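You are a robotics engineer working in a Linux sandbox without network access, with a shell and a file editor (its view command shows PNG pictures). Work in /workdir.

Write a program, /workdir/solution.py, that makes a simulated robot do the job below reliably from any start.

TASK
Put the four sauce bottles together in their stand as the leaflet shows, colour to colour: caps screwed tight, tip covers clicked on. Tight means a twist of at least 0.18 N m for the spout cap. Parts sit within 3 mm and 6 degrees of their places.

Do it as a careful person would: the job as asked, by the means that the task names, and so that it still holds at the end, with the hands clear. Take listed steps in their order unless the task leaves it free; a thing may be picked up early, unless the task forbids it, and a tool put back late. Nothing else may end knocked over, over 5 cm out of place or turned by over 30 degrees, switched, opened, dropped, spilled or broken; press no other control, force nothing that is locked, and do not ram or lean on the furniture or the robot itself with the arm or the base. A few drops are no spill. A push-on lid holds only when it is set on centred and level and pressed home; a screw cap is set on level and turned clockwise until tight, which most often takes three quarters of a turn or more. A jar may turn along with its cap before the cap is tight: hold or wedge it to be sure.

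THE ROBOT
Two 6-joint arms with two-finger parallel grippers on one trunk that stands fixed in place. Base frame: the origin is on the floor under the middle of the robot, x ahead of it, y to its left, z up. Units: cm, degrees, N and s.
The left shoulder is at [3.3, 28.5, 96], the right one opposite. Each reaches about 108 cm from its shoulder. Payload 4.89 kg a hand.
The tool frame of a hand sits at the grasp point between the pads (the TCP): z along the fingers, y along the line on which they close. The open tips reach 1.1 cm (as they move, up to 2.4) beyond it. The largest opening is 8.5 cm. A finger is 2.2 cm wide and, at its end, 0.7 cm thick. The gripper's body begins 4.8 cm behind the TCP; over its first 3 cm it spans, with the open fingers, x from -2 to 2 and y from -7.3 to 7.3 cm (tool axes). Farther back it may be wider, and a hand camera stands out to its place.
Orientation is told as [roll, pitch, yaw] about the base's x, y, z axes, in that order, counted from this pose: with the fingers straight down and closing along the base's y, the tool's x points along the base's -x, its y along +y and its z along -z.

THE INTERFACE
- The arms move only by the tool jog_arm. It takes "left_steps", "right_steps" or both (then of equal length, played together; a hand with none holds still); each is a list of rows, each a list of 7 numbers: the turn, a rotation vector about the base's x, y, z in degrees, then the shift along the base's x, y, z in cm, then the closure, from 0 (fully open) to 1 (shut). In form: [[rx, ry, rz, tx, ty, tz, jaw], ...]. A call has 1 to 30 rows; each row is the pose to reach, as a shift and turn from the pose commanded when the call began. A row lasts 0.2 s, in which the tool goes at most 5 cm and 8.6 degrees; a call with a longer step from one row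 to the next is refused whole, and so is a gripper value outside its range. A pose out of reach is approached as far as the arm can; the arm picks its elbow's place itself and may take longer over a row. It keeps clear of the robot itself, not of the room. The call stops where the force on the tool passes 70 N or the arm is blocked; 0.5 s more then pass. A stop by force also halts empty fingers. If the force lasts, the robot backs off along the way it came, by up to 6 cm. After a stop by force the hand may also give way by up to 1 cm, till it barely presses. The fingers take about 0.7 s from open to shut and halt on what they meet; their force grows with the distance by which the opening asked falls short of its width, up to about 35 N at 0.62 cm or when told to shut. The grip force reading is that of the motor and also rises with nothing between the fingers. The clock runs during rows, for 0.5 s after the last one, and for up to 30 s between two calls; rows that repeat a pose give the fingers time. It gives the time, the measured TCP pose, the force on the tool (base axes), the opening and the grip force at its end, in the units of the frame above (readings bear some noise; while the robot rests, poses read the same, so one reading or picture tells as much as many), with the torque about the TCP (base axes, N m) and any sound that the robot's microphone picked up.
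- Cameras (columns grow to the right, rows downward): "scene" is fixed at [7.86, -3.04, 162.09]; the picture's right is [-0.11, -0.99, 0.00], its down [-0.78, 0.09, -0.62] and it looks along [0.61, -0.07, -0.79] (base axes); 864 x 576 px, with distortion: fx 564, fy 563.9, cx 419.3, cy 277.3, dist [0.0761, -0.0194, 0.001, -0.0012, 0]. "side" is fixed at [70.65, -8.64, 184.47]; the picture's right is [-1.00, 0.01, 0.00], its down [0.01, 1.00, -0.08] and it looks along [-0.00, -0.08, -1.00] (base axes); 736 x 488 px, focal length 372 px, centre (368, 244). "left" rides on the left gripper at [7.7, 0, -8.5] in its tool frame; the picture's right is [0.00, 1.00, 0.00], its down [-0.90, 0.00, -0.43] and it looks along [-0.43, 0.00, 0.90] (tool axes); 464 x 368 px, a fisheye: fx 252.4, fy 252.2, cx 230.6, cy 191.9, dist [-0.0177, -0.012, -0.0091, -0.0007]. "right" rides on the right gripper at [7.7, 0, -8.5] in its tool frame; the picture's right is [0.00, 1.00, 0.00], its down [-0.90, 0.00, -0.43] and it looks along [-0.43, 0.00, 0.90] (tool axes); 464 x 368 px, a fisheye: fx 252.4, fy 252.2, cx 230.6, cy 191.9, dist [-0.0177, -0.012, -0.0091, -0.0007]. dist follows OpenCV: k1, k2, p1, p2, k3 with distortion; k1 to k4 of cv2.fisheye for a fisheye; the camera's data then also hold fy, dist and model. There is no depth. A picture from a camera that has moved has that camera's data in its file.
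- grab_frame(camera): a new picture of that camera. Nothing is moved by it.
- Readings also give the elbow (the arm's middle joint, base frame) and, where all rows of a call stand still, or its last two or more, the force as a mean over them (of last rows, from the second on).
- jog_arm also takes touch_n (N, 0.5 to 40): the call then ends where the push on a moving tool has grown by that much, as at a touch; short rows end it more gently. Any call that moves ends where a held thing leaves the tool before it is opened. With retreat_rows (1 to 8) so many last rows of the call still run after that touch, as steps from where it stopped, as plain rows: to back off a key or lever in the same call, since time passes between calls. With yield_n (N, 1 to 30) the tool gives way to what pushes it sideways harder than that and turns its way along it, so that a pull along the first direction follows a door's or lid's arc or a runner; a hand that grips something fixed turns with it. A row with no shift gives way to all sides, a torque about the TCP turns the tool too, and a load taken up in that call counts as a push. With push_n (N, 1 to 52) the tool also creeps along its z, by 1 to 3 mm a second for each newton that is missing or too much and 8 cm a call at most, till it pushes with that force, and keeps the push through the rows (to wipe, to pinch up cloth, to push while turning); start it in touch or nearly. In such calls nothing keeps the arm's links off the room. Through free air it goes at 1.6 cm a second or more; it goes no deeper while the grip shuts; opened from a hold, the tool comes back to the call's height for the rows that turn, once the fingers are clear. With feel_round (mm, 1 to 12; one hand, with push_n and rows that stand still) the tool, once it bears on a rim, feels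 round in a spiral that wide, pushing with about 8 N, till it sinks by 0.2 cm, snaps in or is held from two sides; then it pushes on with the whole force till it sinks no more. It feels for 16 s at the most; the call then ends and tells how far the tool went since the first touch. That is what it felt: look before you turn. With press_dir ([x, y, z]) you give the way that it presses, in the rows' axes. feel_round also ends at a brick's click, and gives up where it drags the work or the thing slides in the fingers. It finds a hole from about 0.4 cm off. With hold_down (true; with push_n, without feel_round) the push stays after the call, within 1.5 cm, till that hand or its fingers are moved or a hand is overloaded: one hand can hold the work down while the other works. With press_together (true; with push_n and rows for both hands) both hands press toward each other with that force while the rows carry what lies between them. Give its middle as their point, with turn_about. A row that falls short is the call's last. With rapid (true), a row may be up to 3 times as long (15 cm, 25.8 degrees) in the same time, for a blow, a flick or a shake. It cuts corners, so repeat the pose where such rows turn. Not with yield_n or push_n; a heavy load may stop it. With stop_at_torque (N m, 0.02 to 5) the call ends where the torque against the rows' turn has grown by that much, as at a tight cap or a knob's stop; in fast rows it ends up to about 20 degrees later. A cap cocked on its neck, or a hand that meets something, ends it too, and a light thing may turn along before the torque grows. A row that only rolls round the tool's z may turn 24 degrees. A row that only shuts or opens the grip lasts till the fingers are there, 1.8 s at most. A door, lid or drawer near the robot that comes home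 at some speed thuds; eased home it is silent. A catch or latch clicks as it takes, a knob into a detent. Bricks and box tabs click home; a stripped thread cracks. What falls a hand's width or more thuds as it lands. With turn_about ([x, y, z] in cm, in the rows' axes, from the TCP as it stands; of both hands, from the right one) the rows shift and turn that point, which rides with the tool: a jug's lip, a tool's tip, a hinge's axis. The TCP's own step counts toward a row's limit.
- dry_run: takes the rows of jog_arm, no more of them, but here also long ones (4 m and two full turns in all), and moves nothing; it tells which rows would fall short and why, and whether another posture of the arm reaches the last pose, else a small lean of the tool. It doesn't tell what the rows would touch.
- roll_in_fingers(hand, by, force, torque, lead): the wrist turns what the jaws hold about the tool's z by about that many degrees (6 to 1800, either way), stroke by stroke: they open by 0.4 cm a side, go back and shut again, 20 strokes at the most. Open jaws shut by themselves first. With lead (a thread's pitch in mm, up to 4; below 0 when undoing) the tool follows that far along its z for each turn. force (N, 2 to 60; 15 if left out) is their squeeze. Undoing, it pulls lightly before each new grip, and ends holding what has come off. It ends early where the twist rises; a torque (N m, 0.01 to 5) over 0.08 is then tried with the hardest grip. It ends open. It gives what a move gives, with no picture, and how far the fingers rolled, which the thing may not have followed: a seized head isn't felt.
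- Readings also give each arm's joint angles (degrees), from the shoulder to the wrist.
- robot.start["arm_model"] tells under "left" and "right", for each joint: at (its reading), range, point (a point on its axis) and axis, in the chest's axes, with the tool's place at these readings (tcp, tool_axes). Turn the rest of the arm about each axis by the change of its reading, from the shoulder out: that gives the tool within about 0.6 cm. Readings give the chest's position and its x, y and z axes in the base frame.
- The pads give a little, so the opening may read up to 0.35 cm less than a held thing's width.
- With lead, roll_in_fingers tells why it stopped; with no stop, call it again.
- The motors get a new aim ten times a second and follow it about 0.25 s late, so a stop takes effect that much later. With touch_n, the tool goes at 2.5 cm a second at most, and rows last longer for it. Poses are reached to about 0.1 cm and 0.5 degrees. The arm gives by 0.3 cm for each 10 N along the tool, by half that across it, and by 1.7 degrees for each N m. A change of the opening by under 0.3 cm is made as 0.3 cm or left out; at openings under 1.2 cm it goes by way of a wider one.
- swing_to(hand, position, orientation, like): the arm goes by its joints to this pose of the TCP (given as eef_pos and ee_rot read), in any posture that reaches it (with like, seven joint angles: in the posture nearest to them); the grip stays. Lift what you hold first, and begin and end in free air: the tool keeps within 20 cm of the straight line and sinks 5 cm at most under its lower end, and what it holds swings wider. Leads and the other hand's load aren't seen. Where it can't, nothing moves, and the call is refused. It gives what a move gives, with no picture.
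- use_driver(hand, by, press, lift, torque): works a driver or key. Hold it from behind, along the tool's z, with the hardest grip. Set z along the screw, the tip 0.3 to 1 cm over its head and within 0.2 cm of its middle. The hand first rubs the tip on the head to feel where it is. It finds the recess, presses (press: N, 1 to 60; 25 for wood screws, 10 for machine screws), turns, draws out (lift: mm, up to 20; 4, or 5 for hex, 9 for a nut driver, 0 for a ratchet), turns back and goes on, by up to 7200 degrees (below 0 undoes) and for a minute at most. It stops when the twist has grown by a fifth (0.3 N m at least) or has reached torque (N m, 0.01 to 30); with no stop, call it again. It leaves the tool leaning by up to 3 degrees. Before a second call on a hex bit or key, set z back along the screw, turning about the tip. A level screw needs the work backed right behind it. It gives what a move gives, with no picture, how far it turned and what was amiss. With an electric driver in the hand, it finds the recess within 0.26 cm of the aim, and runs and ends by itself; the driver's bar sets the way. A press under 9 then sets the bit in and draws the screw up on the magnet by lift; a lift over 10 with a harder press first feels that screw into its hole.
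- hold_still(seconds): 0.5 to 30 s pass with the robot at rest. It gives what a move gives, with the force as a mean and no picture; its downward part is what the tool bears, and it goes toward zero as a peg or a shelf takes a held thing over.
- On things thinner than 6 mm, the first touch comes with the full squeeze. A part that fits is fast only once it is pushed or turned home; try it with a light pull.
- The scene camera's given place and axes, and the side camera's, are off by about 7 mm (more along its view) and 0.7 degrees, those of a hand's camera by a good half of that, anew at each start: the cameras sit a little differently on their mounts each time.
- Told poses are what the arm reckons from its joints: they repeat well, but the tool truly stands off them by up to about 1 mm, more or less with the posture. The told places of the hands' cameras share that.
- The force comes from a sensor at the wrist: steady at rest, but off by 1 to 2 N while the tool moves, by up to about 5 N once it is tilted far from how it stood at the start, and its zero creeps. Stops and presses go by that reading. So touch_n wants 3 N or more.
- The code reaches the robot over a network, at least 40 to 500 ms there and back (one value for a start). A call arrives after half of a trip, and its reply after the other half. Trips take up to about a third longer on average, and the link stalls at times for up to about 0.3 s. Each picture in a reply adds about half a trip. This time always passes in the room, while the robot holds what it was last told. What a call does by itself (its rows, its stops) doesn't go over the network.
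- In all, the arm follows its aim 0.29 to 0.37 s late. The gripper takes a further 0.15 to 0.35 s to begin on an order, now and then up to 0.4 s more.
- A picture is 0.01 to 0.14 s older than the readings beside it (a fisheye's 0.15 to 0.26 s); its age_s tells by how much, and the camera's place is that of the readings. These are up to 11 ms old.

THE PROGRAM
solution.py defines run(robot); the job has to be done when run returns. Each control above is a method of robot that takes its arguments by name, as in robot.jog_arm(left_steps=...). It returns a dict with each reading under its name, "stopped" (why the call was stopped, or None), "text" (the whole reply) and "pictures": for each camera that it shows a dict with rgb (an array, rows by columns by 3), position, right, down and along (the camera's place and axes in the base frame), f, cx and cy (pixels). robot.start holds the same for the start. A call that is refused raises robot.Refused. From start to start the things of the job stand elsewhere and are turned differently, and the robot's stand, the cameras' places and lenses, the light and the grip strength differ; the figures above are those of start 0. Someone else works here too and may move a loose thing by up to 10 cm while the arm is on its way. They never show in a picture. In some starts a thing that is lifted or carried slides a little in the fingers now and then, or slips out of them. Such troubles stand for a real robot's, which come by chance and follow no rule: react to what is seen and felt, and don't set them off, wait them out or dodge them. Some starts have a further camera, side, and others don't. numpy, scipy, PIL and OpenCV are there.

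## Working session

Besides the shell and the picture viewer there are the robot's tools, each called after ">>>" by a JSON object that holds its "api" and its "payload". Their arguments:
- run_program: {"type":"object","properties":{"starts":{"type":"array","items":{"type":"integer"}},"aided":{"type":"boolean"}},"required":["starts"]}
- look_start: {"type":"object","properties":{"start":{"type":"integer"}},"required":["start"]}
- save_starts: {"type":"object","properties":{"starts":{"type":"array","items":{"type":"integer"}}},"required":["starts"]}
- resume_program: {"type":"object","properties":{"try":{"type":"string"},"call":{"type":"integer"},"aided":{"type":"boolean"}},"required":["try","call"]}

Start 0 reads:
t: 0.0
left_eef_pos: [65.61, 16.48, 102.72]
left_ee_rot: [0.0, -0.1, 0.0]
left_wrist_force: [0.0, 0.0, 0.0]
left_wrist_torque: [0.0, 0.0, 0.0]
left_opening: 8.53
left_finger_force: 0.0
left_joint angles: [11.2, 21.0, 0.0, 81.9, 103.0, 90.0, 11.2]
left_elbow: [20.79, 38.28, 135.71]
right_eef_pos: [53.11, -33.27, 101.63]
right_ee_rot: [0.0, 0.0, 0.0]
right_wrist_force: [0.0, 0.0, 0.0]
right_wrist_torque: [0.0, 0.0, 0.0]
right_opening: 8.53
right_finger_force: 0.0
right_joint angles: [-5.7, -1.5, 0.0, 110.3, 108.9, 90.0, -5.7]
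right_elbow: [5.0, -41.21, 138.52]
chest position: [-0.01, 0.01, 96.01]
chest axes: [[1.0, 0.0, 0.0], [0.0, 1.0, 0.0], [0.0, 0.0, 1.0]]
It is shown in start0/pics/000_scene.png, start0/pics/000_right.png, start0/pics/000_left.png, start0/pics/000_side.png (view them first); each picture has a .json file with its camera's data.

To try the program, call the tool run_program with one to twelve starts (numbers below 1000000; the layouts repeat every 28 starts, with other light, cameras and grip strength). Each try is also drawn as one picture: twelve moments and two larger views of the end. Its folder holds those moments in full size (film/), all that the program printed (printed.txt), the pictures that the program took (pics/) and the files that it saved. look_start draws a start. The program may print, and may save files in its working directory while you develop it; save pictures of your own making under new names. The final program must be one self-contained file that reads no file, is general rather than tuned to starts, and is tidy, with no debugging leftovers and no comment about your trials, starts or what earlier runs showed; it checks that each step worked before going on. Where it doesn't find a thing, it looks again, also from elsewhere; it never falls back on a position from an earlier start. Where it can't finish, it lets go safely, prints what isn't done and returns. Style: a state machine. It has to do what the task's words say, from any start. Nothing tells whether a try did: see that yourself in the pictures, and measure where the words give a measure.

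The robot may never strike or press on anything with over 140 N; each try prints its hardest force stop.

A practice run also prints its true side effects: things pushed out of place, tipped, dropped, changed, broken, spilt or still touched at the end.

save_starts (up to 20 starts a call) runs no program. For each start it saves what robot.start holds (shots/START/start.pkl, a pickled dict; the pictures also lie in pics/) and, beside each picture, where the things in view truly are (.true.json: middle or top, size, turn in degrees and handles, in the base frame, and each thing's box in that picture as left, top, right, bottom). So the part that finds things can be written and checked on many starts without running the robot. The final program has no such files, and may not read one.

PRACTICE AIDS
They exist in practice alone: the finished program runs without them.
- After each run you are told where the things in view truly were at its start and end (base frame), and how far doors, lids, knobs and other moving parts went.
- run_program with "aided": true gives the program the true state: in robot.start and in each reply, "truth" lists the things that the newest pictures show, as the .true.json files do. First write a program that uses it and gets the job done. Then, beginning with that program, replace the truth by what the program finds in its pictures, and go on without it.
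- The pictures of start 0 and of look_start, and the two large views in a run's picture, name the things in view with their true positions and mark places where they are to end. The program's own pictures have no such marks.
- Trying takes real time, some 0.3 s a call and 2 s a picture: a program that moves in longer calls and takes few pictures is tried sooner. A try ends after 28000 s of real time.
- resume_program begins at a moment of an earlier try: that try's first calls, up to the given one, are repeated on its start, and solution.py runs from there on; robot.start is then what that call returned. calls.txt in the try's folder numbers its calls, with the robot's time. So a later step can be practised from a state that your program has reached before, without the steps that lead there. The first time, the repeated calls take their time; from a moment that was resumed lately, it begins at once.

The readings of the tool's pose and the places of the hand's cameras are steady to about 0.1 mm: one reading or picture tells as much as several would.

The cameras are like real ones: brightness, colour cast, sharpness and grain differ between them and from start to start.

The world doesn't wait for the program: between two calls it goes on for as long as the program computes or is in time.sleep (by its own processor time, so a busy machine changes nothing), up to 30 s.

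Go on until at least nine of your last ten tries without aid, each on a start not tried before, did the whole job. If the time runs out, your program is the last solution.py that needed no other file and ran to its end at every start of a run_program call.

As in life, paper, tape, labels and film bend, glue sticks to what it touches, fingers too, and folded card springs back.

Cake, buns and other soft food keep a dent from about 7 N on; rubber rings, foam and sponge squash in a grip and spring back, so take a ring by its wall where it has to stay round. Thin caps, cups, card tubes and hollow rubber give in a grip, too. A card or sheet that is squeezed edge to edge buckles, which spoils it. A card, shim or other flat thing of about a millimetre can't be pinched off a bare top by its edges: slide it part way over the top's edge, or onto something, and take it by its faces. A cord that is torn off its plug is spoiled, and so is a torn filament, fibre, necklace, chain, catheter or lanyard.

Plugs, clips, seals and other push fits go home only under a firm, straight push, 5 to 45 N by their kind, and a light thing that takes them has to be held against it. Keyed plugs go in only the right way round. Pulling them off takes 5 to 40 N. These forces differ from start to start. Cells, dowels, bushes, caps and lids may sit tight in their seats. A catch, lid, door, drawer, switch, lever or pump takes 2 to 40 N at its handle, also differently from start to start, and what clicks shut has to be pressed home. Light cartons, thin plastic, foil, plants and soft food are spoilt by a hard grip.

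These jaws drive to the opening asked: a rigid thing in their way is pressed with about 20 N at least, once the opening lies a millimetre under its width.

```bash
cd /workdir; ls -laR . | head -50; for f in start0/pics/*.json; do echo $f; cat $f; echo; done; nproc; free -g; python3 -c "import cv2, scipy, numpy; print(cv2.__version__, scipy.__version__, numpy.__version__)"; python3 --version; pip list 2>/dev/null
```

```text
.:
total 16
drwxr-xr-x  4 agent agent 4096 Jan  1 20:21 .
drwxr-xr-x 22 root  root  4096 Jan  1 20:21 ..
drwxr-xr-x  2 agent agent 4096 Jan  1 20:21 pics
drwxr-xr-x  3 agent agent 4096 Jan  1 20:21 start0

./pics:
total 8
drwxr-xr-x 2 agent agent 4096 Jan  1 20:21 .
drwxr-xr-x 4 agent agent 4096 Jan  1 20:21 ..

./start0:
total 12
drwxr-xr-x 3 agent agent 4096 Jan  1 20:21 .
drwxr-xr-x 4 agent agent 4096 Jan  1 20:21 ..
drwxr-xr-x 2 agent agent 4096 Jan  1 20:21 pics

./start0/pics:
total 1844
drwxr-xr-x 2 agent agent   4096 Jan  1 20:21 .
drwxr-xr-x 3 agent agent   4096 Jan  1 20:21 ..
-rw-r--r-- 1 agent agent    273 Jan  1  1970 000_left.json
-rw-r--r-- 1 agent agent 265858 Jan  1  1970 000_left.png
-rw-r--r-- 1 agent agent    271 Jan  1  1970 000_right.json
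-rw-r--r-- 1 agent agent 303797 Jan  1  1970 000_right.png
-rw-r--r-- 1 agent agent    272 Jan  1  1970 000_scene.json
-rw-r--r-- 1 agent agent 694414 Jan  1  1970 000_scene.png
-rw-r--r-- 1 agent agent    196 Jan  1  1970 000_side.json
-rw-r--r-- 1 agent agent 593592 Jan  1  1970 000_side.png
start0/pics/000_left.json
{"position": [57.91, 16.48, 111.21], "right": [0.0014, 1.0, -0.0002], "down": [0.9018, -0.0012, 0.4322], "along": [0.4322, -0.0008, -0.9018], "f": 252.4, "cx": 230.6, "cy": 191.9, "fy": 252.2, "dist": [-0.0177, -0.012, -0.0091, -0.0007], "model": "fisheye", "age_s": 0.175}
start0/pics/000_right.json
{"position": [45.32, -33.18, 110.06], "right": [0.001, 1.0, -0.0004], "down": [0.9022, -0.0006, 0.4313], "along": [0.4313, -0.0008, -0.9022], "f": 252.4, "cx": 230.6, "cy": 191.9, "fy": 252.2, "dist": [-0.0177, -0.012, -0.0091, -0.0007], "model": "fisheye", "age_s": 0.2}
start0/pics/000_scene.json
{"position": [7.86, -3.04, 162.09], "right": [-0.1097, -0.994, 0.0], "down": [-0.7814, 0.0862, -0.618], "along": [0.6143, -0.0678, -0.7862], "f": 564.0, "cx": 419.3, "cy": 277.3, "fy": 563.9, "dist": [0.0761, -0.0194, 0.001, -0.0012, 0], "model": "radial", "age_s": 0.048}
start0/pics/000_side.json
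{"position": [70.65, -8.64, 184.47], "right": [-0.9999, 0.0113, 0.0], "down": [0.0113, 0.9967, -0.0799], "along": [-0.0009, -0.0798, -0.9968], "f": 372.5, "cx": 368.0, "cy": 244.0, "age_s": 0.017}
2
               total        used        free      shared  buff/cache   available
Mem:               3           0           3           0           0           3
Swap:              0           0           0
4.12.0 1.16.1 2.3.5
Python 3.13.15
```

View /workdir/start0/pics/000_scene.png

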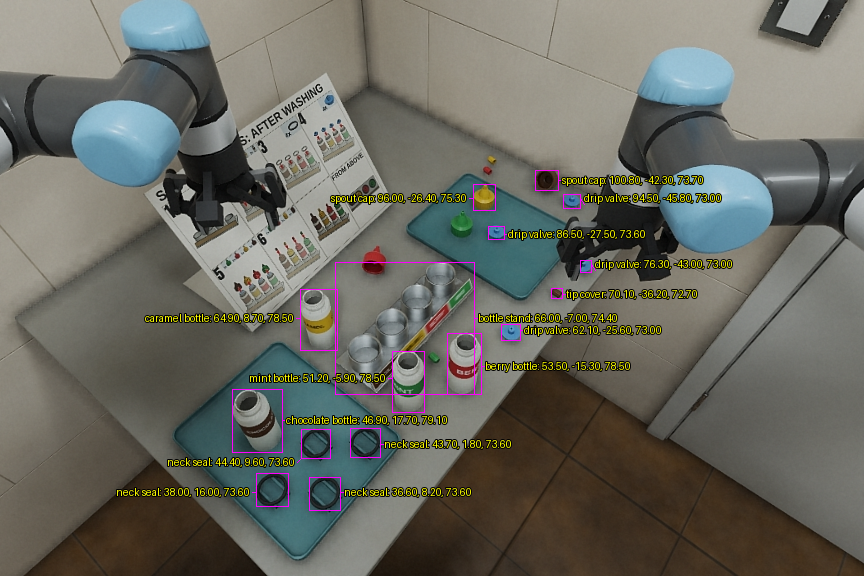

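View /workdir/start0/pics/000_right.png

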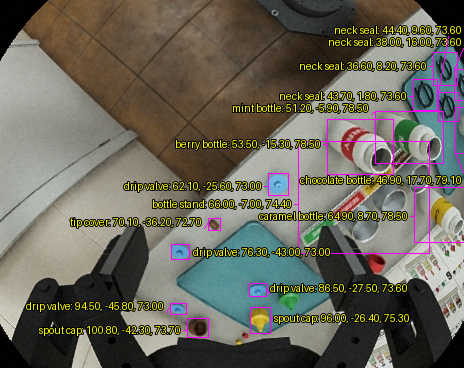

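View /workdir/start0/pics/000_left.png

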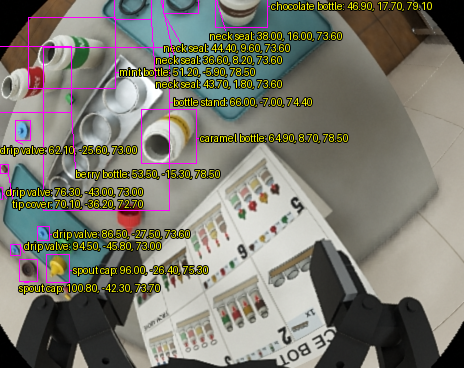

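View /workdir/start0/pics/000_side.png

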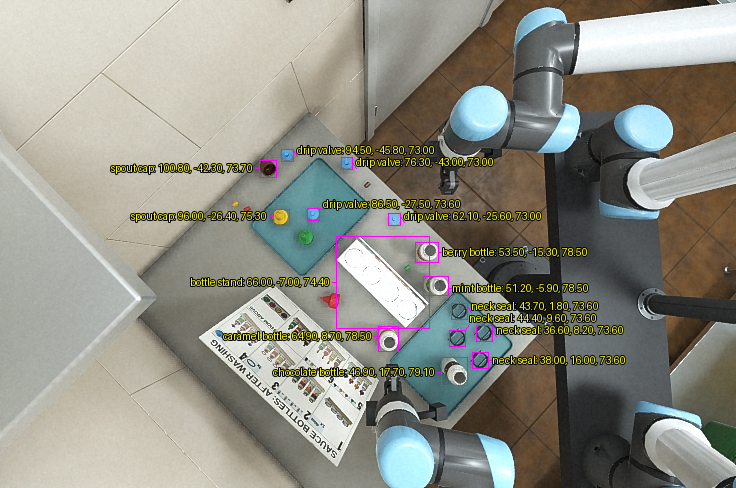

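>>> {"api": "save_starts", "payload": {"starts": [0,1,2,3,4,5,6,7,8,9,10,11,12,13]}}

```text
shots/0: start.pkl, pics/000_scene.true.json, pics/000_right.true.json, pics/000_left.true.json, pics/000_side.true.json
shots/1: start.pkl, pics/000_scene.true.json, pics/000_right.true.json, pics/000_left.true.json, pics/000_side.true.json
shots/2: start.pkl, pics/000_scene.true.json, pics/000_right.true.json, pics/000_left.true.json, pics/000_side.true.json
shots/3: start.pkl, pics/000_scene.true.json, pics/000_right.true.json, pics/000_left.true.json, pics/000_side.true.json
shots/4: start.pkl, pics/000_scene.true.json, pics/000_right.true.json, pics/000_left.true.json, pics/000_side.true.json
shots/5: start.pkl, pics/000_scene.true.json, pics/000_right.true.json, pics/000_left.true.json, pics/000_side.true.json
shots/6: start.pkl, pics/000_scene.true.json, pics/000_right.true.json, pics/000_left.true.json, pics/000_side.true.json
shots/7: start.pkl, pics/000_scene.true.json, pics/000_right.true.json, pics/000_left.true.json, pics/000_side.true.json
shots/8: start.pkl, pics/000_scene.true.json, pics/000_right.true.json, pics/000_left.true.json, pics/000_side.true.json
shots/9: start.pkl, pics/000_scene.true.json, pics/000_right.true.json, pics/000_left.true.json, pics/000_side.true.json
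shots/10: start.pkl, pics/000_scene.true.json, pics/000_right.true.json, pics/000_left.true.json, pics/000_side.true.json
shots/11: start.pkl, pics/000_scene.true.json, pics/000_right.true.json, pics/000_left.true.json, pics/000_side.true.json
shots/12: start.pkl, pics/000_scene.true.json, pics/000_right.true.json, pics/000_left.true.json, pics/000_side.true.json
shots/13: start.pkl, pics/000_scene.true.json, pics/000_right.true.json, pics/000_left.true.json, pics/000_side.true.json
```

```bash
cd /workdir; ls -la shots/0 shots/0/pics; for c in scene right left side; do cat shots/0/pics/000_$c.true.json; echo; echo; done; python3 -c "
import pickle
d=pickle.load(open('shots/0/start.pkl','rb'))
for k,v in d.items():
    if k=='pictures':
        for c,p in v.items(): print(c,{a:(b if a!='rgb' else b.shape) for a,b in p.items()})
    else: print(k,':',v)
"
```

```text
shots/0:
total 3528
drwxr-xr-x  3 agent agent    4096 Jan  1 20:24 .
drwxr-xr-x 16 agent agent    4096 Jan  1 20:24 ..
drwxr-xr-x  2 agent agent    4096 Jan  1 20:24 pics
-rw-r--r--  1 agent agent 3600311 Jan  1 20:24 start.pkl

shots/0/pics:
total 1832
drwxr-xr-x 2 agent agent   4096 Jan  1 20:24 .
drwxr-xr-x 3 agent agent   4096 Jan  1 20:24 ..
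-rw-r--r-- 1 agent agent    273 Jan  1  1970 000_left.json
-rw-r--r-- 1 agent agent 241818 Jan  1  1970 000_left.png
-rw-r--r-- 1 agent agent   2597 Jan  1  1970 000_left.true.json
-rw-r--r-- 1 agent agent    271 Jan  1  1970 000_right.json
-rw-r--r-- 1 agent agent 291950 Jan  1  1970 000_right.png
-rw-r--r-- 1 agent agent   2620 Jan  1  1970 000_right.true.json
-rw-r--r-- 1 agent agent    272 Jan  1  1970 000_scene.json
-rw-r--r-- 1 agent agent 695912 Jan  1  1970 000_scene.png
-rw-r--r-- 1 agent agent   2625 Jan  1  1970 000_scene.true.json
-rw-r--r-- 1 agent agent    196 Jan  1  1970 000_side.json
-rw-r--r-- 1 agent agent 597009 Jan  1  1970 000_side.png
-rw-r--r-- 1 agent agent   2596 Jan  1  1970 000_side.true.json
{"time_s": 0.0, "things": [{"name": "bottle stand", "centre": [66.0, -7.0, 74.4], "size": [28.8, 10.0, 4.8], "yaw": -45.0, "tilt": 0, "foot_top_z": [72.0, 76.8], "box": [335, 262, 474, 394]}, {"name": "chocolate bottle", "centre": [46.9, 17.7, 79.1], "size": [5.0, 5.0, 13.0], "yaw": -45.0, "tilt": 0, "foot_top_z": [72.6, 85.6], "box": [232, 389, 282, 452]}, {"name": "neck seal", "centre": [38.0, 16.0, 73.6], "size": [4.6, 4.6, 0.5], "yaw": -45.0, "tilt": 0, "foot_top_z": [73.4, 73.9], "box": [256, 473, 288, 506]}, {"name": "drip valve", "centre": [62.1, -25.6, 73.0], "size": [3.5, 3.5, 2.0], "yaw": 165.0, "tilt": 0, "foot_top_z": [72.0, 73.9], "box": [501, 324, 520, 340]}, {"name": "caramel bottle", "centre": [64.9, 8.7, 78.5], "size": [5.0, 5.0, 13.0], "yaw": 49.0, "tilt": 0, "foot_top_z": [72.0, 85.0], "box": [300, 289, 337, 350]}, {"name": "neck seal", "centre": [44.4, 9.6, 73.6], "size": [4.6, 4.6, 0.5], "yaw": -45.0, "tilt": 0, "foot_top_z": [73.4, 73.9], "box": [301, 429, 330, 458]}, {"name": "drip valve", "centre": [86.5, -27.5, 73.6], "size": [3.5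, 3.5, 2.0], "yaw": -45.0, "tilt": 0, "foot_top_z": [72.6, 74.5], "box": [488, 226, 504, 239]}, {"name": "berry bottle", "centre": [53.5, -15.3, 78.5], "size": [5.0, 5.0, 13.0], "yaw": 121.0, "tilt": 0, "foot_top_z": [72.0, 85.0], "box": [447, 333, 481, 394]}, {"name": "neck seal", "centre": [36.6, 8.2, 73.6], "size": [4.6, 4.6, 0.5], "yaw": -45.0, "tilt": 0, "foot_top_z": [73.4, 73.9], "box": [309, 477, 340, 510]}, {"name": "drip valve", "centre": [76.3, -43.0, 73.0], "size": [3.5, 3.5, 2.0], "yaw": -115.0, "tilt": 0, "foot_top_z": [72.0, 73.9], "box": [580, 260, 591, 272]}, {"name": "mint bottle", "centre": [51.2, -5.9, 78.5], "size": [5.0, 5.0, 13.0], "yaw": -128.0, "tilt": 0, "foot_top_z": [72.0, 85.0], "box": [392, 351, 424, 412]}, {"name": "neck seal", "centre": [43.7, 1.8, 73.6], "size": [4.6, 4.6, 0.5], "yaw": -45.0, "tilt": 0, "foot_top_z": [73.4, 73.9], "box": [350, 428, 380, 457]}, {"name": "drip valve", "centre": [94.5, -45.8, 73.0], "size": [3.5, 3.5, 2.0], "yaw": -3.0, "tilt": 0, "foot_top_z": [72.0, 73.9], "box": [563, 194, 580, 208]}, {"name": "spout cap", "centre": [100.8, -42.3, 73.7], "size": [4.5, 4.5, 5.5], "yaw": -49.0, "tilt": 121, "foot_top_z": [70.3, 77.0], "box": [535, 170, 558, 190]}, {"name": "tip cover", "centre": [70.1, -36.2, 72.7], "size": [1.4, 1.4, 1.8], "yaw": 132.0, "tilt": 90, "foot_top_z": [71.7, 73.7], "box": [551, 288, 562, 298]}, {"name": "spout cap", "centre": [96.0, -26.4, 75.3], "size": [4.5, 4.5, 5.5], "yaw": -45.0, "tilt": 0, "foot_top_z": [72.6, 78.1], "box": [473, 184, 495, 210]}]}

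{"time_s": 0.0, "things": [{"name": "bottle stand", "centre": [66.0, -7.0, 74.4], "size": [28.8, 10.0, 4.8], "yaw": -45.0, "tilt": 0, "foot_top_z": [72.0, 76.8], "box": [298, 141, 429, 253]}, {"name": "chocolate bottle", "centre": [46.9, 17.7, 79.1], "size": [5.0, 5.0, 13.0], "yaw": -45.0, "tilt": 0, "foot_top_z": [72.6, 85.6], "box": [455, 107, 496, 153]}, {"name": "neck seal", "centre": [38.0, 16.0, 73.6], "size": [4.6, 4.6, 0.5], "yaw": -45.0, "tilt": 0, "foot_top_z": [73.4, 73.9], "box": [454, 69, 473, 100]}, {"name": "drip valve", "centre": [62.1, -25.6, 73.0], "size": [3.5, 3.5, 2.0], "yaw": 165.0, "tilt": 0, "foot_top_z": [72.0, 73.9], "box": [268, 173, 288, 195]}, {"name": "caramel bottle", "centre": [64.9, 8.7, 78.5], "size": [5.0, 5.0, 13.0], "yaw": 49.0, "tilt": 0, "foot_top_z": [72.0, 85.0], "box": [414, 187, 465, 242]}, {"name": "neck seal", "centre": [44.4, 9.6, 73.6], "size": [4.6, 4.6, 0.5], "yaw": -45.0, "tilt": 0, "foot_top_z": [73.4, 73.9], "box": [438, 92, 458, 121]}, {"name": "drip valve", "centre": [86.5, -27.5, 73.6], "size": [3.5, 3.5, 2.0], "yaw": -45.0, "tilt": 0, "foot_top_z": [72.6, 74.5], "box": [249, 283, 266, 296]}, {"name": "berry bottle", "centre": [53.5, -15.3, 78.5], "size": [5.0, 5.0, 13.0], "yaw": 121.0, "tilt": 0, "foot_top_z": [72.0, 85.0], "box": [327, 119, 393, 174]}, {"name": "neck seal", "centre": [36.6, 8.2, 73.6], "size": [4.6, 4.6, 0.5], "yaw": -45.0, "tilt": 0, "foot_top_z": [73.4, 73.9], "box": [433, 52, 457, 85]}, {"name": "drip valve", "centre": [76.3, -43.0, 73.0], "size": [3.5, 3.5, 2.0], "yaw": -115.0, "tilt": 0, "foot_top_z": [72.0, 73.9], "box": [171, 244, 189, 259]}, {"name": "mint bottle", "centre": [51.2, -5.9, 78.5], "size": [5.0, 5.0, 13.0], "yaw": -128.0, "tilt": 0, "foot_top_z": [72.0, 85.0], "box": [375, 111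, 443, 163]}, {"name": "neck seal", "centre": [43.7, 1.8, 73.6], "size": [4.6, 4.6, 0.5], "yaw": -45.0, "tilt": 0, "foot_top_z": [73.4, 73.9], "box": [413, 79, 437, 110]}, {"name": "drip valve", "centre": [94.5, -45.8, 73.0], "size": [3.5, 3.5, 2.0], "yaw": -3.0, "tilt": 0, "foot_top_z": [72.0, 73.9], "box": [170, 303, 186, 314]}, {"name": "spout cap", "centre": [100.8, -42.3, 73.7], "size": [4.5, 4.5, 5.5], "yaw": -49.0, "tilt": 121, "foot_top_z": [70.3, 77.0], "box": [187, 318, 208, 337]}, {"name": "tip cover", "centre": [70.1, -36.2, 72.7], "size": [1.4, 1.4, 1.8], "yaw": 132.0, "tilt": 90, "foot_top_z": [71.7, 73.7], "box": [208, 218, 220, 230]}, {"name": "spout cap", "centre": [96.0, -26.4, 75.3], "size": [4.5, 4.5, 5.5], "yaw": -45.0, "tilt": 0, "foot_top_z": [72.6, 78.1], "box": [250, 307, 270, 333]}]}

{"time_s": 0.0, "things": [{"name": "bottle stand", "centre": [66.0, -7.0, 74.4], "size": [28.8, 10.0, 4.8], "yaw": -45.0, "tilt": 0, "foot_top_z": [72.0, 76.8], "box": [43, 47, 169, 210]}, {"name": "chocolate bottle", "centre": [46.9, 17.7, 79.1], "size": [5.0, 5.0, 13.0], "yaw": -45.0, "tilt": 0, "foot_top_z": [72.6, 85.6], "box": [215, -31, 267, 27]}, {"name": "neck seal", "centre": [38.0, 16.0, 73.6], "size": [4.6, 4.6, 0.5], "yaw": -45.0, "tilt": 0, "foot_top_z": [73.4, 73.9], "box": [209, -47, 242, -25]}, {"name": "drip valve", "centre": [62.1, -25.6, 73.0], "size": [3.5, 3.5, 2.0], "yaw": 165.0, "tilt": 0, "foot_top_z": [72.0, 73.9], "box": [15, 120, 30, 140]}, {"name": "caramel bottle", "centre": [64.9, 8.7, 78.5], "size": [5.0, 5.0, 13.0], "yaw": 49.0, "tilt": 0, "foot_top_z": [72.0, 85.0], "box": [141, 109, 196, 163]}, {"name": "neck seal", "centre": [44.4, 9.6, 73.6], "size": [4.6, 4.6, 0.5], "yaw": -45.0, "tilt": 0, "foot_top_z": [73.4, 73.9], "box": [163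, -16, 198, 13]}, {"name": "drip valve", "centre": [86.5, -27.5, 73.6], "size": [3.5, 3.5, 2.0], "yaw": -45.0, "tilt": 0, "foot_top_z": [72.6, 74.5], "box": [37, 226, 49, 240]}, {"name": "berry bottle", "centre": [53.5, -15.3, 78.5], "size": [5.0, 5.0, 13.0], "yaw": 121.0, "tilt": 0, "foot_top_z": [72.0, 85.0], "box": [-5, 46, 71, 112]}, {"name": "neck seal", "centre": [36.6, 8.2, 73.6], "size": [4.6, 4.6, 0.5], "yaw": -45.0, "tilt": 0, "foot_top_z": [73.4, 73.9], "box": [155, -51, 192, -25]}, {"name": "drip valve", "centre": [76.3, -43.0, 73.0], "size": [3.5, 3.5, 2.0], "yaw": -115.0, "tilt": 0, "foot_top_z": [72.0, 73.9], "box": [-6, 187, 2, 199]}, {"name": "mint bottle", "centre": [51.2, -5.9, 78.5], "size": [5.0, 5.0, 13.0], "yaw": -128.0, "tilt": 0, "foot_top_z": [72.0, 85.0], "box": [28, 17, 115, 88]}, {"name": "neck seal", "centre": [43.7, 1.8, 73.6], "size": [4.6, 4.6, 0.5], "yaw": -45.0, "tilt": 0, "foot_top_z": [73.4, 73.9], "box": [114, -14, 151, 19]}, {"name": "drip valve", "centre": [94.5, -45.8, 73.0], "size": [3.5, 3.5, 2.0], "yaw": -3.0, "tilt": 0, "foot_top_z": [72.0, 73.9], "box": [10, 244, 20, 255]}, {"name": "spout cap", "centre": [100.8, -42.3, 73.7], "size": [4.5, 4.5, 5.5], "yaw": -49.0, "tilt": 121, "foot_top_z": [70.3, 77.0], "box": [19, 259, 37, 281]}, {"name": "tip cover", "centre": [70.1, -36.2, 72.7], "size": [1.4, 1.4, 1.8], "yaw": 132.0, "tilt": 90, "foot_top_z": [71.7, 73.7], "box": [0, 164, 8, 173]}, {"name": "spout cap", "centre": [96.0, -26.4, 75.3], "size": [4.5, 4.5, 5.5], "yaw": -45.0, "tilt": 0, "foot_top_z": [72.6, 78.1], "box": [46, 254, 69, 282]}]}

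{"time_s": 0.0, "things": [{"name": "bottle stand", "centre": [66.0, -7.0, 74.4], "size": [28.8, 10.0, 4.8], "yaw": -45.0, "tilt": 0, "foot_top_z": [72.0, 76.8], "box": [336, 236, 429, 328]}, {"name": "chocolate bottle", "centre": [46.9, 17.7, 79.1], "size": [5.0, 5.0, 13.0], "yaw": -45.0, "tilt": 0, "foot_top_z": [72.6, 85.6], "box": [441, 357, 467, 385]}, {"name": "neck seal", "centre": [38.0, 16.0, 73.6], "size": [4.6, 4.6, 0.5], "yaw": -45.0, "tilt": 0, "foot_top_z": [73.4, 73.9], "box": [472, 352, 488, 368]}, {"name": "drip valve", "centre": [62.1, -25.6, 73.0], "size": [3.5, 3.5, 2.0], "yaw": 165.0, "tilt": 0, "foot_top_z": [72.0, 73.9], "box": [388, 213, 400, 225]}, {"name": "caramel bottle", "centre": [64.9, 8.7, 78.5], "size": [5.0, 5.0, 13.0], "yaw": 49.0, "tilt": 0, "foot_top_z": [72.0, 85.0], "box": [378, 326, 398, 351]}, {"name": "neck seal", "centre": [44.4, 9.6, 73.6], "size": [4.6, 4.6, 0.5], "yaw": -45.0, "tilt": 0, "foot_top_z": [73.4, 73.9], "box": [449, 330, 465, 346]}, {"name": "drip valve", "centre": [86.5, -27.5, 73.6], "size": [3.5, 3.5, 2.0], "yaw": -45.0, "tilt": 0, "foot_top_z": [72.6, 74.5], "box": [307, 208, 319, 220]}, {"name": "berry bottle", "centre": [53.5, -15.3, 78.5], "size": [5.0, 5.0, 13.0], "yaw": 121.0, "tilt": 0, "foot_top_z": [72.0, 85.0], "box": [415, 242, 438, 262]}, {"name": "neck seal", "centre": [36.6, 8.2, 73.6], "size": [4.6, 4.6, 0.5], "yaw": -45.0, "tilt": 0, "foot_top_z": [73.4, 73.9], "box": [476, 325, 492, 341]}, {"name": "drip valve", "centre": [76.3, -43.0, 73.0], "size": [3.5, 3.5, 2.0], "yaw": -115.0, "tilt": 0, "foot_top_z": [72.0, 73.9], "box": [341, 157, 352, 169]}, {"name": "mint bottle", "centre": [51.2, -5.9, 78.5], "size": [5.0, 5.0, 13.0], "yaw": -128.0, "tilt": 0, "foot_top_z": [72.0, 85.0], "box": [423,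 276, 448, 295]}, {"name": "neck seal", "centre": [43.7, 1.8, 73.6], "size": [4.6, 4.6, 0.5], "yaw": -45.0, "tilt": 0, "foot_top_z": [73.4, 73.9], "box": [451, 303, 467, 319]}, {"name": "drip valve", "centre": [94.5, -45.8, 73.0], "size": [3.5, 3.5, 2.0], "yaw": -3.0, "tilt": 0, "foot_top_z": [72.0, 73.9], "box": [281, 149, 293, 161]}, {"name": "spout cap", "centre": [100.8, -42.3, 73.7], "size": [4.5, 4.5, 5.5], "yaw": -49.0, "tilt": 121, "foot_top_z": [70.3, 77.0], "box": [259, 160, 276, 177]}, {"name": "tip cover", "centre": [70.1, -36.2, 72.7], "size": [1.4, 1.4, 1.8], "yaw": 132.0, "tilt": 90, "foot_top_z": [71.7, 73.7]}, {"name": "spout cap", "centre": [96.0, -26.4, 75.3], "size": [4.5, 4.5, 5.5], "yaw": -45.0, "tilt": 0, "foot_top_z": [72.6, 78.1], "box": [273, 209, 289, 225]}]}

stopped : None
text : t: 0.0
left_eef_pos: [65.61, 16.48, 102.72]
left_ee_rot: [0.0, -0.1, 0.0]
left_wrist_force: [0.0, 0.0, 0.0]
left_wrist_torque: [0.0, 0.0, 0.0]
left_opening: 8.53
left_finger_force: 0.0
left_joint angles: [11.2, 21.0, 0.0, 81.9, 103.0, 90.0, 11.2]
left_elbow: [20.79, 38.28, 135.71]
right_eef_pos: [53.11, -33.27, 101.63]
right_ee_rot: [0.0, 0.0, 0.0]
right_wrist_force: [0.0, 0.0, 0.0]
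right_wrist_torque: [0.0, 0.0, 0.0]
right_opening: 8.53
right_finger_force: 0.0
right_joint angles: [-5.7, -1.5, 0.0, 110.3, 108.9, 90.0, -5.7]
right_elbow: [5.0, -41.21, 138.52]
chest position: [-0.01, 0.01, 96.01]
chest axes: [[1.0, 0.0, 0.0], [0.0, 1.0, 0.0], [0.0, 0.0, 1.0]]
t : 0.0
left_eef_pos : [65.61, 16.48, 102.72]
left_ee_rot : [0.0, -0.1, 0.0]
left_wrist_force : [0.0, 0.0, 0.0]
left_wrist_torque : [0.0, 0.0, 0.0]
left_opening : 8.53
left_finger_force : 0.0
left_joint angles : [11.2, 21.0, 0.0, 81.9, 103.0, 90.0, 11.2]
left_elbow : [20.79, 38.28, 135.71]
right_eef_pos : [53.11, -33.27, 101.63]
right_ee_rot : [0.0, 0.0, 0.0]
right_wrist_force : [0.0, 0.0, 0.0]
right_wrist_torque : [0.0, 0.0, 0.0]
right_opening : 8.53
right_finger_force : 0.0
right_joint angles : [-5.7, -1.5, 0.0, 110.3, 108.9, 90.0, -5.7]
right_elbow : [5.0, -41.21, 138.52]
chest position : [-0.01, 0.01, 96.01]
chest axes : [[1.0, 0.0, 0.0], [0.0, 1.0, 0.0], [0.0, 0.0, 1.0]]
scene {'position': array([  7.86,  -3.04, 162.09]), 'right': array([-0.1097, -0.994 ,  0.    ]), 'down': array([-0.7814,  0.0862, -0.618 ]), 'along': array([ 0.6143, -0.0678, -0.7862]), 'f': 564.0, 'cx': 419.3, 'cy': 277.3, 'fy': 563.9, 'dist': array([ 0.0761, -0.0194,  0.001 , -0.0012,  0.    ]), 'model': 'radial', 'age_s': 0.048, 'rgb': (576, 864, 3)}
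right {'position': array([ 45.32, -33.18, 110.06]), 'right': array([ 1.e-03,  1.e+00, -4.e-04]), 'down': array([ 9.022e-01, -6.000e-04,  4.313e-01]), 'along': array([ 4.313e-01, -8.000e-04, -9.022e-01]), 'f': 252.4, 'cx': 230.6, 'cy': 191.9, 'fy': 252.2, 'dist': array([-0.0177, -0.012 , -0.0091, -0.0007]), 'model': 'fisheye', 'age_s': 0.2, 'rgb': (368, 464, 3)}
left {'position': array([ 57.91,  16.48, 111.21]), 'right': array([ 1.4e-03,  1.0e+00, -2.0e-04]), 'down': array([ 0.9018, -0.0012,  0.4322]), 'along': array([ 4.322e-01, -8.000e-04, -9.018e-01]), 'f': 252.4, 'cx': 230.6, 'cy': 191.9, 'fy': 252.2, 'dist': array([-0.0177, -0.012 , -0.0091, -0.0007]), 'model': 'fisheye', 'age_s': 0.175, 'rgb': (368, 464, 3)}
side {'position': array([ 70.65,  -8.64, 184.47]), 'right': array([-0.9999,  0.0113,  0.    ]), 'down': array([ 0.0113,  0.9967, -0.0799]), 'along': array([-9.000e-04, -7.980e-02, -9.968e-01]), 'f': 372.5, 'cx': 368.0, 'cy': 244.0, 'age_s': 0.017, 'rgb': (488, 736, 3)}
arm_model : {'left': {'at': [11.25, 21.01, 0.0, 81.89, 102.96, 90.01, 11.25], 'range': [[-170.0, 170.0], [-95.0, 112.0], [0.0, 0.0], [2.0, 164.0], [-66.0, 273.0], [-170.0, 170.0], [-175.0, 175.0]], 'point': [[6.0, 42.0, 0.0], [3.31, 28.46, 0.0], [3.31, 28.46, 0.0], [20.81, 38.34, 39.67], [58.29, 30.89, 30.92], [55.81, 18.43, 30.92], [65.63, 16.48, 20.93]], 'axis': [[0.0, 0.0, -1.0], [0.195, 0.9808, 0.0], [0.0, 0.0, 0.0], [0.195, 0.9808, 0.0], [-0.195, -0.9808, 0.0], [0.9808, -0.195, 0.0011], [-0.0011, 0.0, 1.0]], 'slides': [False, False, False, False, False, False, False], 'tcp': [65.64, 16.48, 6.73], 'tool_axes': [[-1.0, 0.0, -0.0011], [0.0, 1.0, 0.0], [0.0011, 0.0, -1.0]]}, 'right': {'at': [-5.73, -1.49, 0.0, 110.34, 108.87, 90.0, -5.73], 'range': [[-170.0, 170.0], [-95.0, 112.0], [0.0, 0.0], [2.0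, 164.0], [-66.0, 273.0], [-170.0, 170.0], [-175.0, 175.0]], 'point': [[6.0, -42.0, 0.0], [7.38, -28.27, 0.0], [7.38, -28.27, 0.0], [4.97, -41.19, 42.49], [41.88, -44.89, 29.82], [43.15, -32.26, 29.82], [53.1, -33.26, 19.82]], 'axis': [[0.0, 0.0, 1.0], [0.0998, 0.995, 0.0], [0.0, 0.0, 0.0], [0.0998, 0.995, 0.0], [-0.0998, -0.995, 0.0], [-0.995, 0.0998, -0.0004], [0.0004, -0.0001, -1.0]], 'slides': [False, False, False, False, False, False, False], 'tcp': [53.11, -33.26, 5.62], 'tool_axes': [[-1.0, -0.0001, -0.0004], [-0.0001, 1.0, -0.0001], [0.0004, -0.0001, -1.0]]}}
```

```bash
cd /workdir; mkdir -p tmp; python3 -c "
from PIL import Image
import glob
ims=[Image.open(f'shots/{i}/pics/000_scene.png') for i in range(14)]
for k in range(0,14,4):
    W=Image.new('RGB',(864*2,576*2))
    for j,im in enumerate(ims[k:k+4]):
        W.paste(im,((j%2)*864,(j//2)*576))
    W.save(f'tmp/m{k}.png')
im=ims[0].crop((130,60,400,340)).resize((1080,1120),Image.LANCZOS); im.save('tmp/leaf0.png')
"
```

```text
(no output)
```

View /workdir/tmp/m0.png

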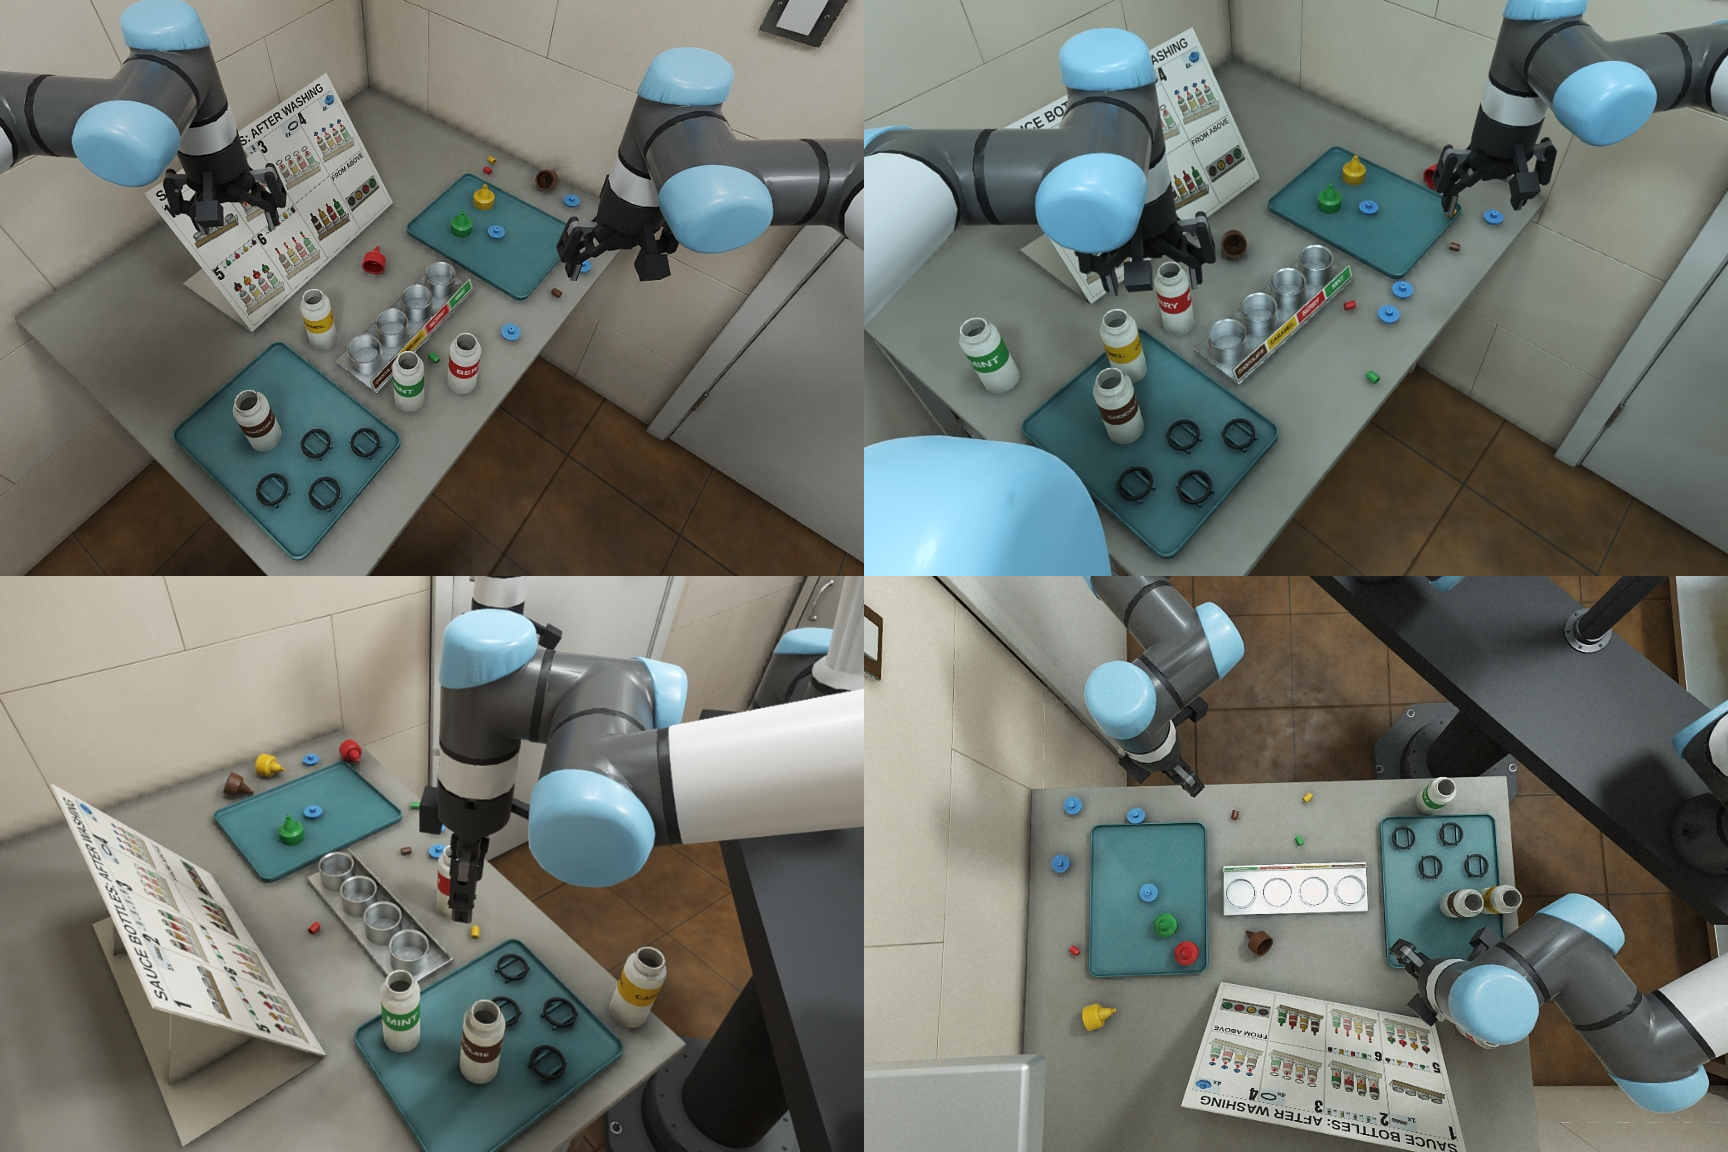

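>>> {"api": "save_starts", "payload": {"starts": [14,15,16,17,18,19,20,21,22,23,24,25,26,27]}}

```text
shots/14: start.pkl, pics/000_scene.true.json, pics/000_right.true.json, pics/000_left.true.json, pics/000_side.true.json
shots/15: start.pkl, pics/000_scene.true.json, pics/000_right.true.json, pics/000_left.true.json, pics/000_side.true.json
shots/16: start.pkl, pics/000_scene.true.json, pics/000_right.true.json, pics/000_left.true.json, pics/000_side.true.json
shots/17: start.pkl, pics/000_scene.true.json, pics/000_right.true.json, pics/000_left.true.json, pics/000_side.true.json
shots/18: start.pkl, pics/000_scene.true.json, pics/000_right.true.json, pics/000_left.true.json, pics/000_side.true.json
shots/19: start.pkl, pics/000_scene.true.json, pics/000_right.true.json, pics/000_left.true.json, pics/000_side.true.json
shots/20: start.pkl, pics/000_scene.true.json, pics/000_right.true.json, pics/000_left.true.json, pics/000_side.true.json
shots/21: start.pkl, pics/000_scene.true.json, pics/000_right.true.json, pics/000_left.true.json, pics/000_side.true.json
shots/22: start.pkl, pics/000_scene.true.json, pics/000_right.true.json, pics/000_left.true.json, pics/000_side.true.json
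shots/23: start.pkl, pics/000_scene.true.json, pics/000_right.true.json, pics/000_left.true.json, pics/000_side.true.json
shots/24: start.pkl, pics/000_scene.true.json, pics/000_right.true.json, pics/000_left.true.json, pics/000_side.true.json
shots/25: start.pkl, pics/000_scene.true.json, pics/000_right.true.json, pics/000_left.true.json, pics/000_side.true.json
shots/26: start.pkl, pics/000_scene.true.json, pics/000_right.true.json, pics/000_left.true.json, pics/000_side.true.json
shots/27: start.pkl, pics/000_scene.true.json, pics/000_right.true.json, pics/000_left.true.json, pics/000_side.true.json
```

```bash
cd /workdir; cat > tmp/list.py <<'E'
import json,glob,pickle
import numpy as np
for i in range(28):
    d=pickle.load(open(f'shots/{i}/start.pkl','rb'))
    seen={}
    for f in glob.glob(f'shots/{i}/pics/*.true.json'):
        for t in json.load(open(f))['things']:
            seen[(t['name'],tuple(t['centre']))]=t
    st=[t for t in seen.values() if t['name']=='bottle stand'][0]
    print(i,'stand',st['centre'],st['yaw'],'scene',d['scene']['position'], 'side' in d and d['side']['position'], len(seen), d['left_eef_pos'],d['right_eef_pos'], d['chest position'])
E
python3 tmp/list.py
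```

```text
Traceback (most recent call last):
  File "/workdir/tmp/list.py", line 10, in <module>
    print(i,'stand',st['centre'],st['yaw'],'scene',d['scene']['position'], 'side' in d and d['side']['position'], len(seen), d['left_eef_pos'],d['right_eef_pos'], d['chest position'])
                                                   ~^^^^^^^^^
KeyError: 'scene'
```

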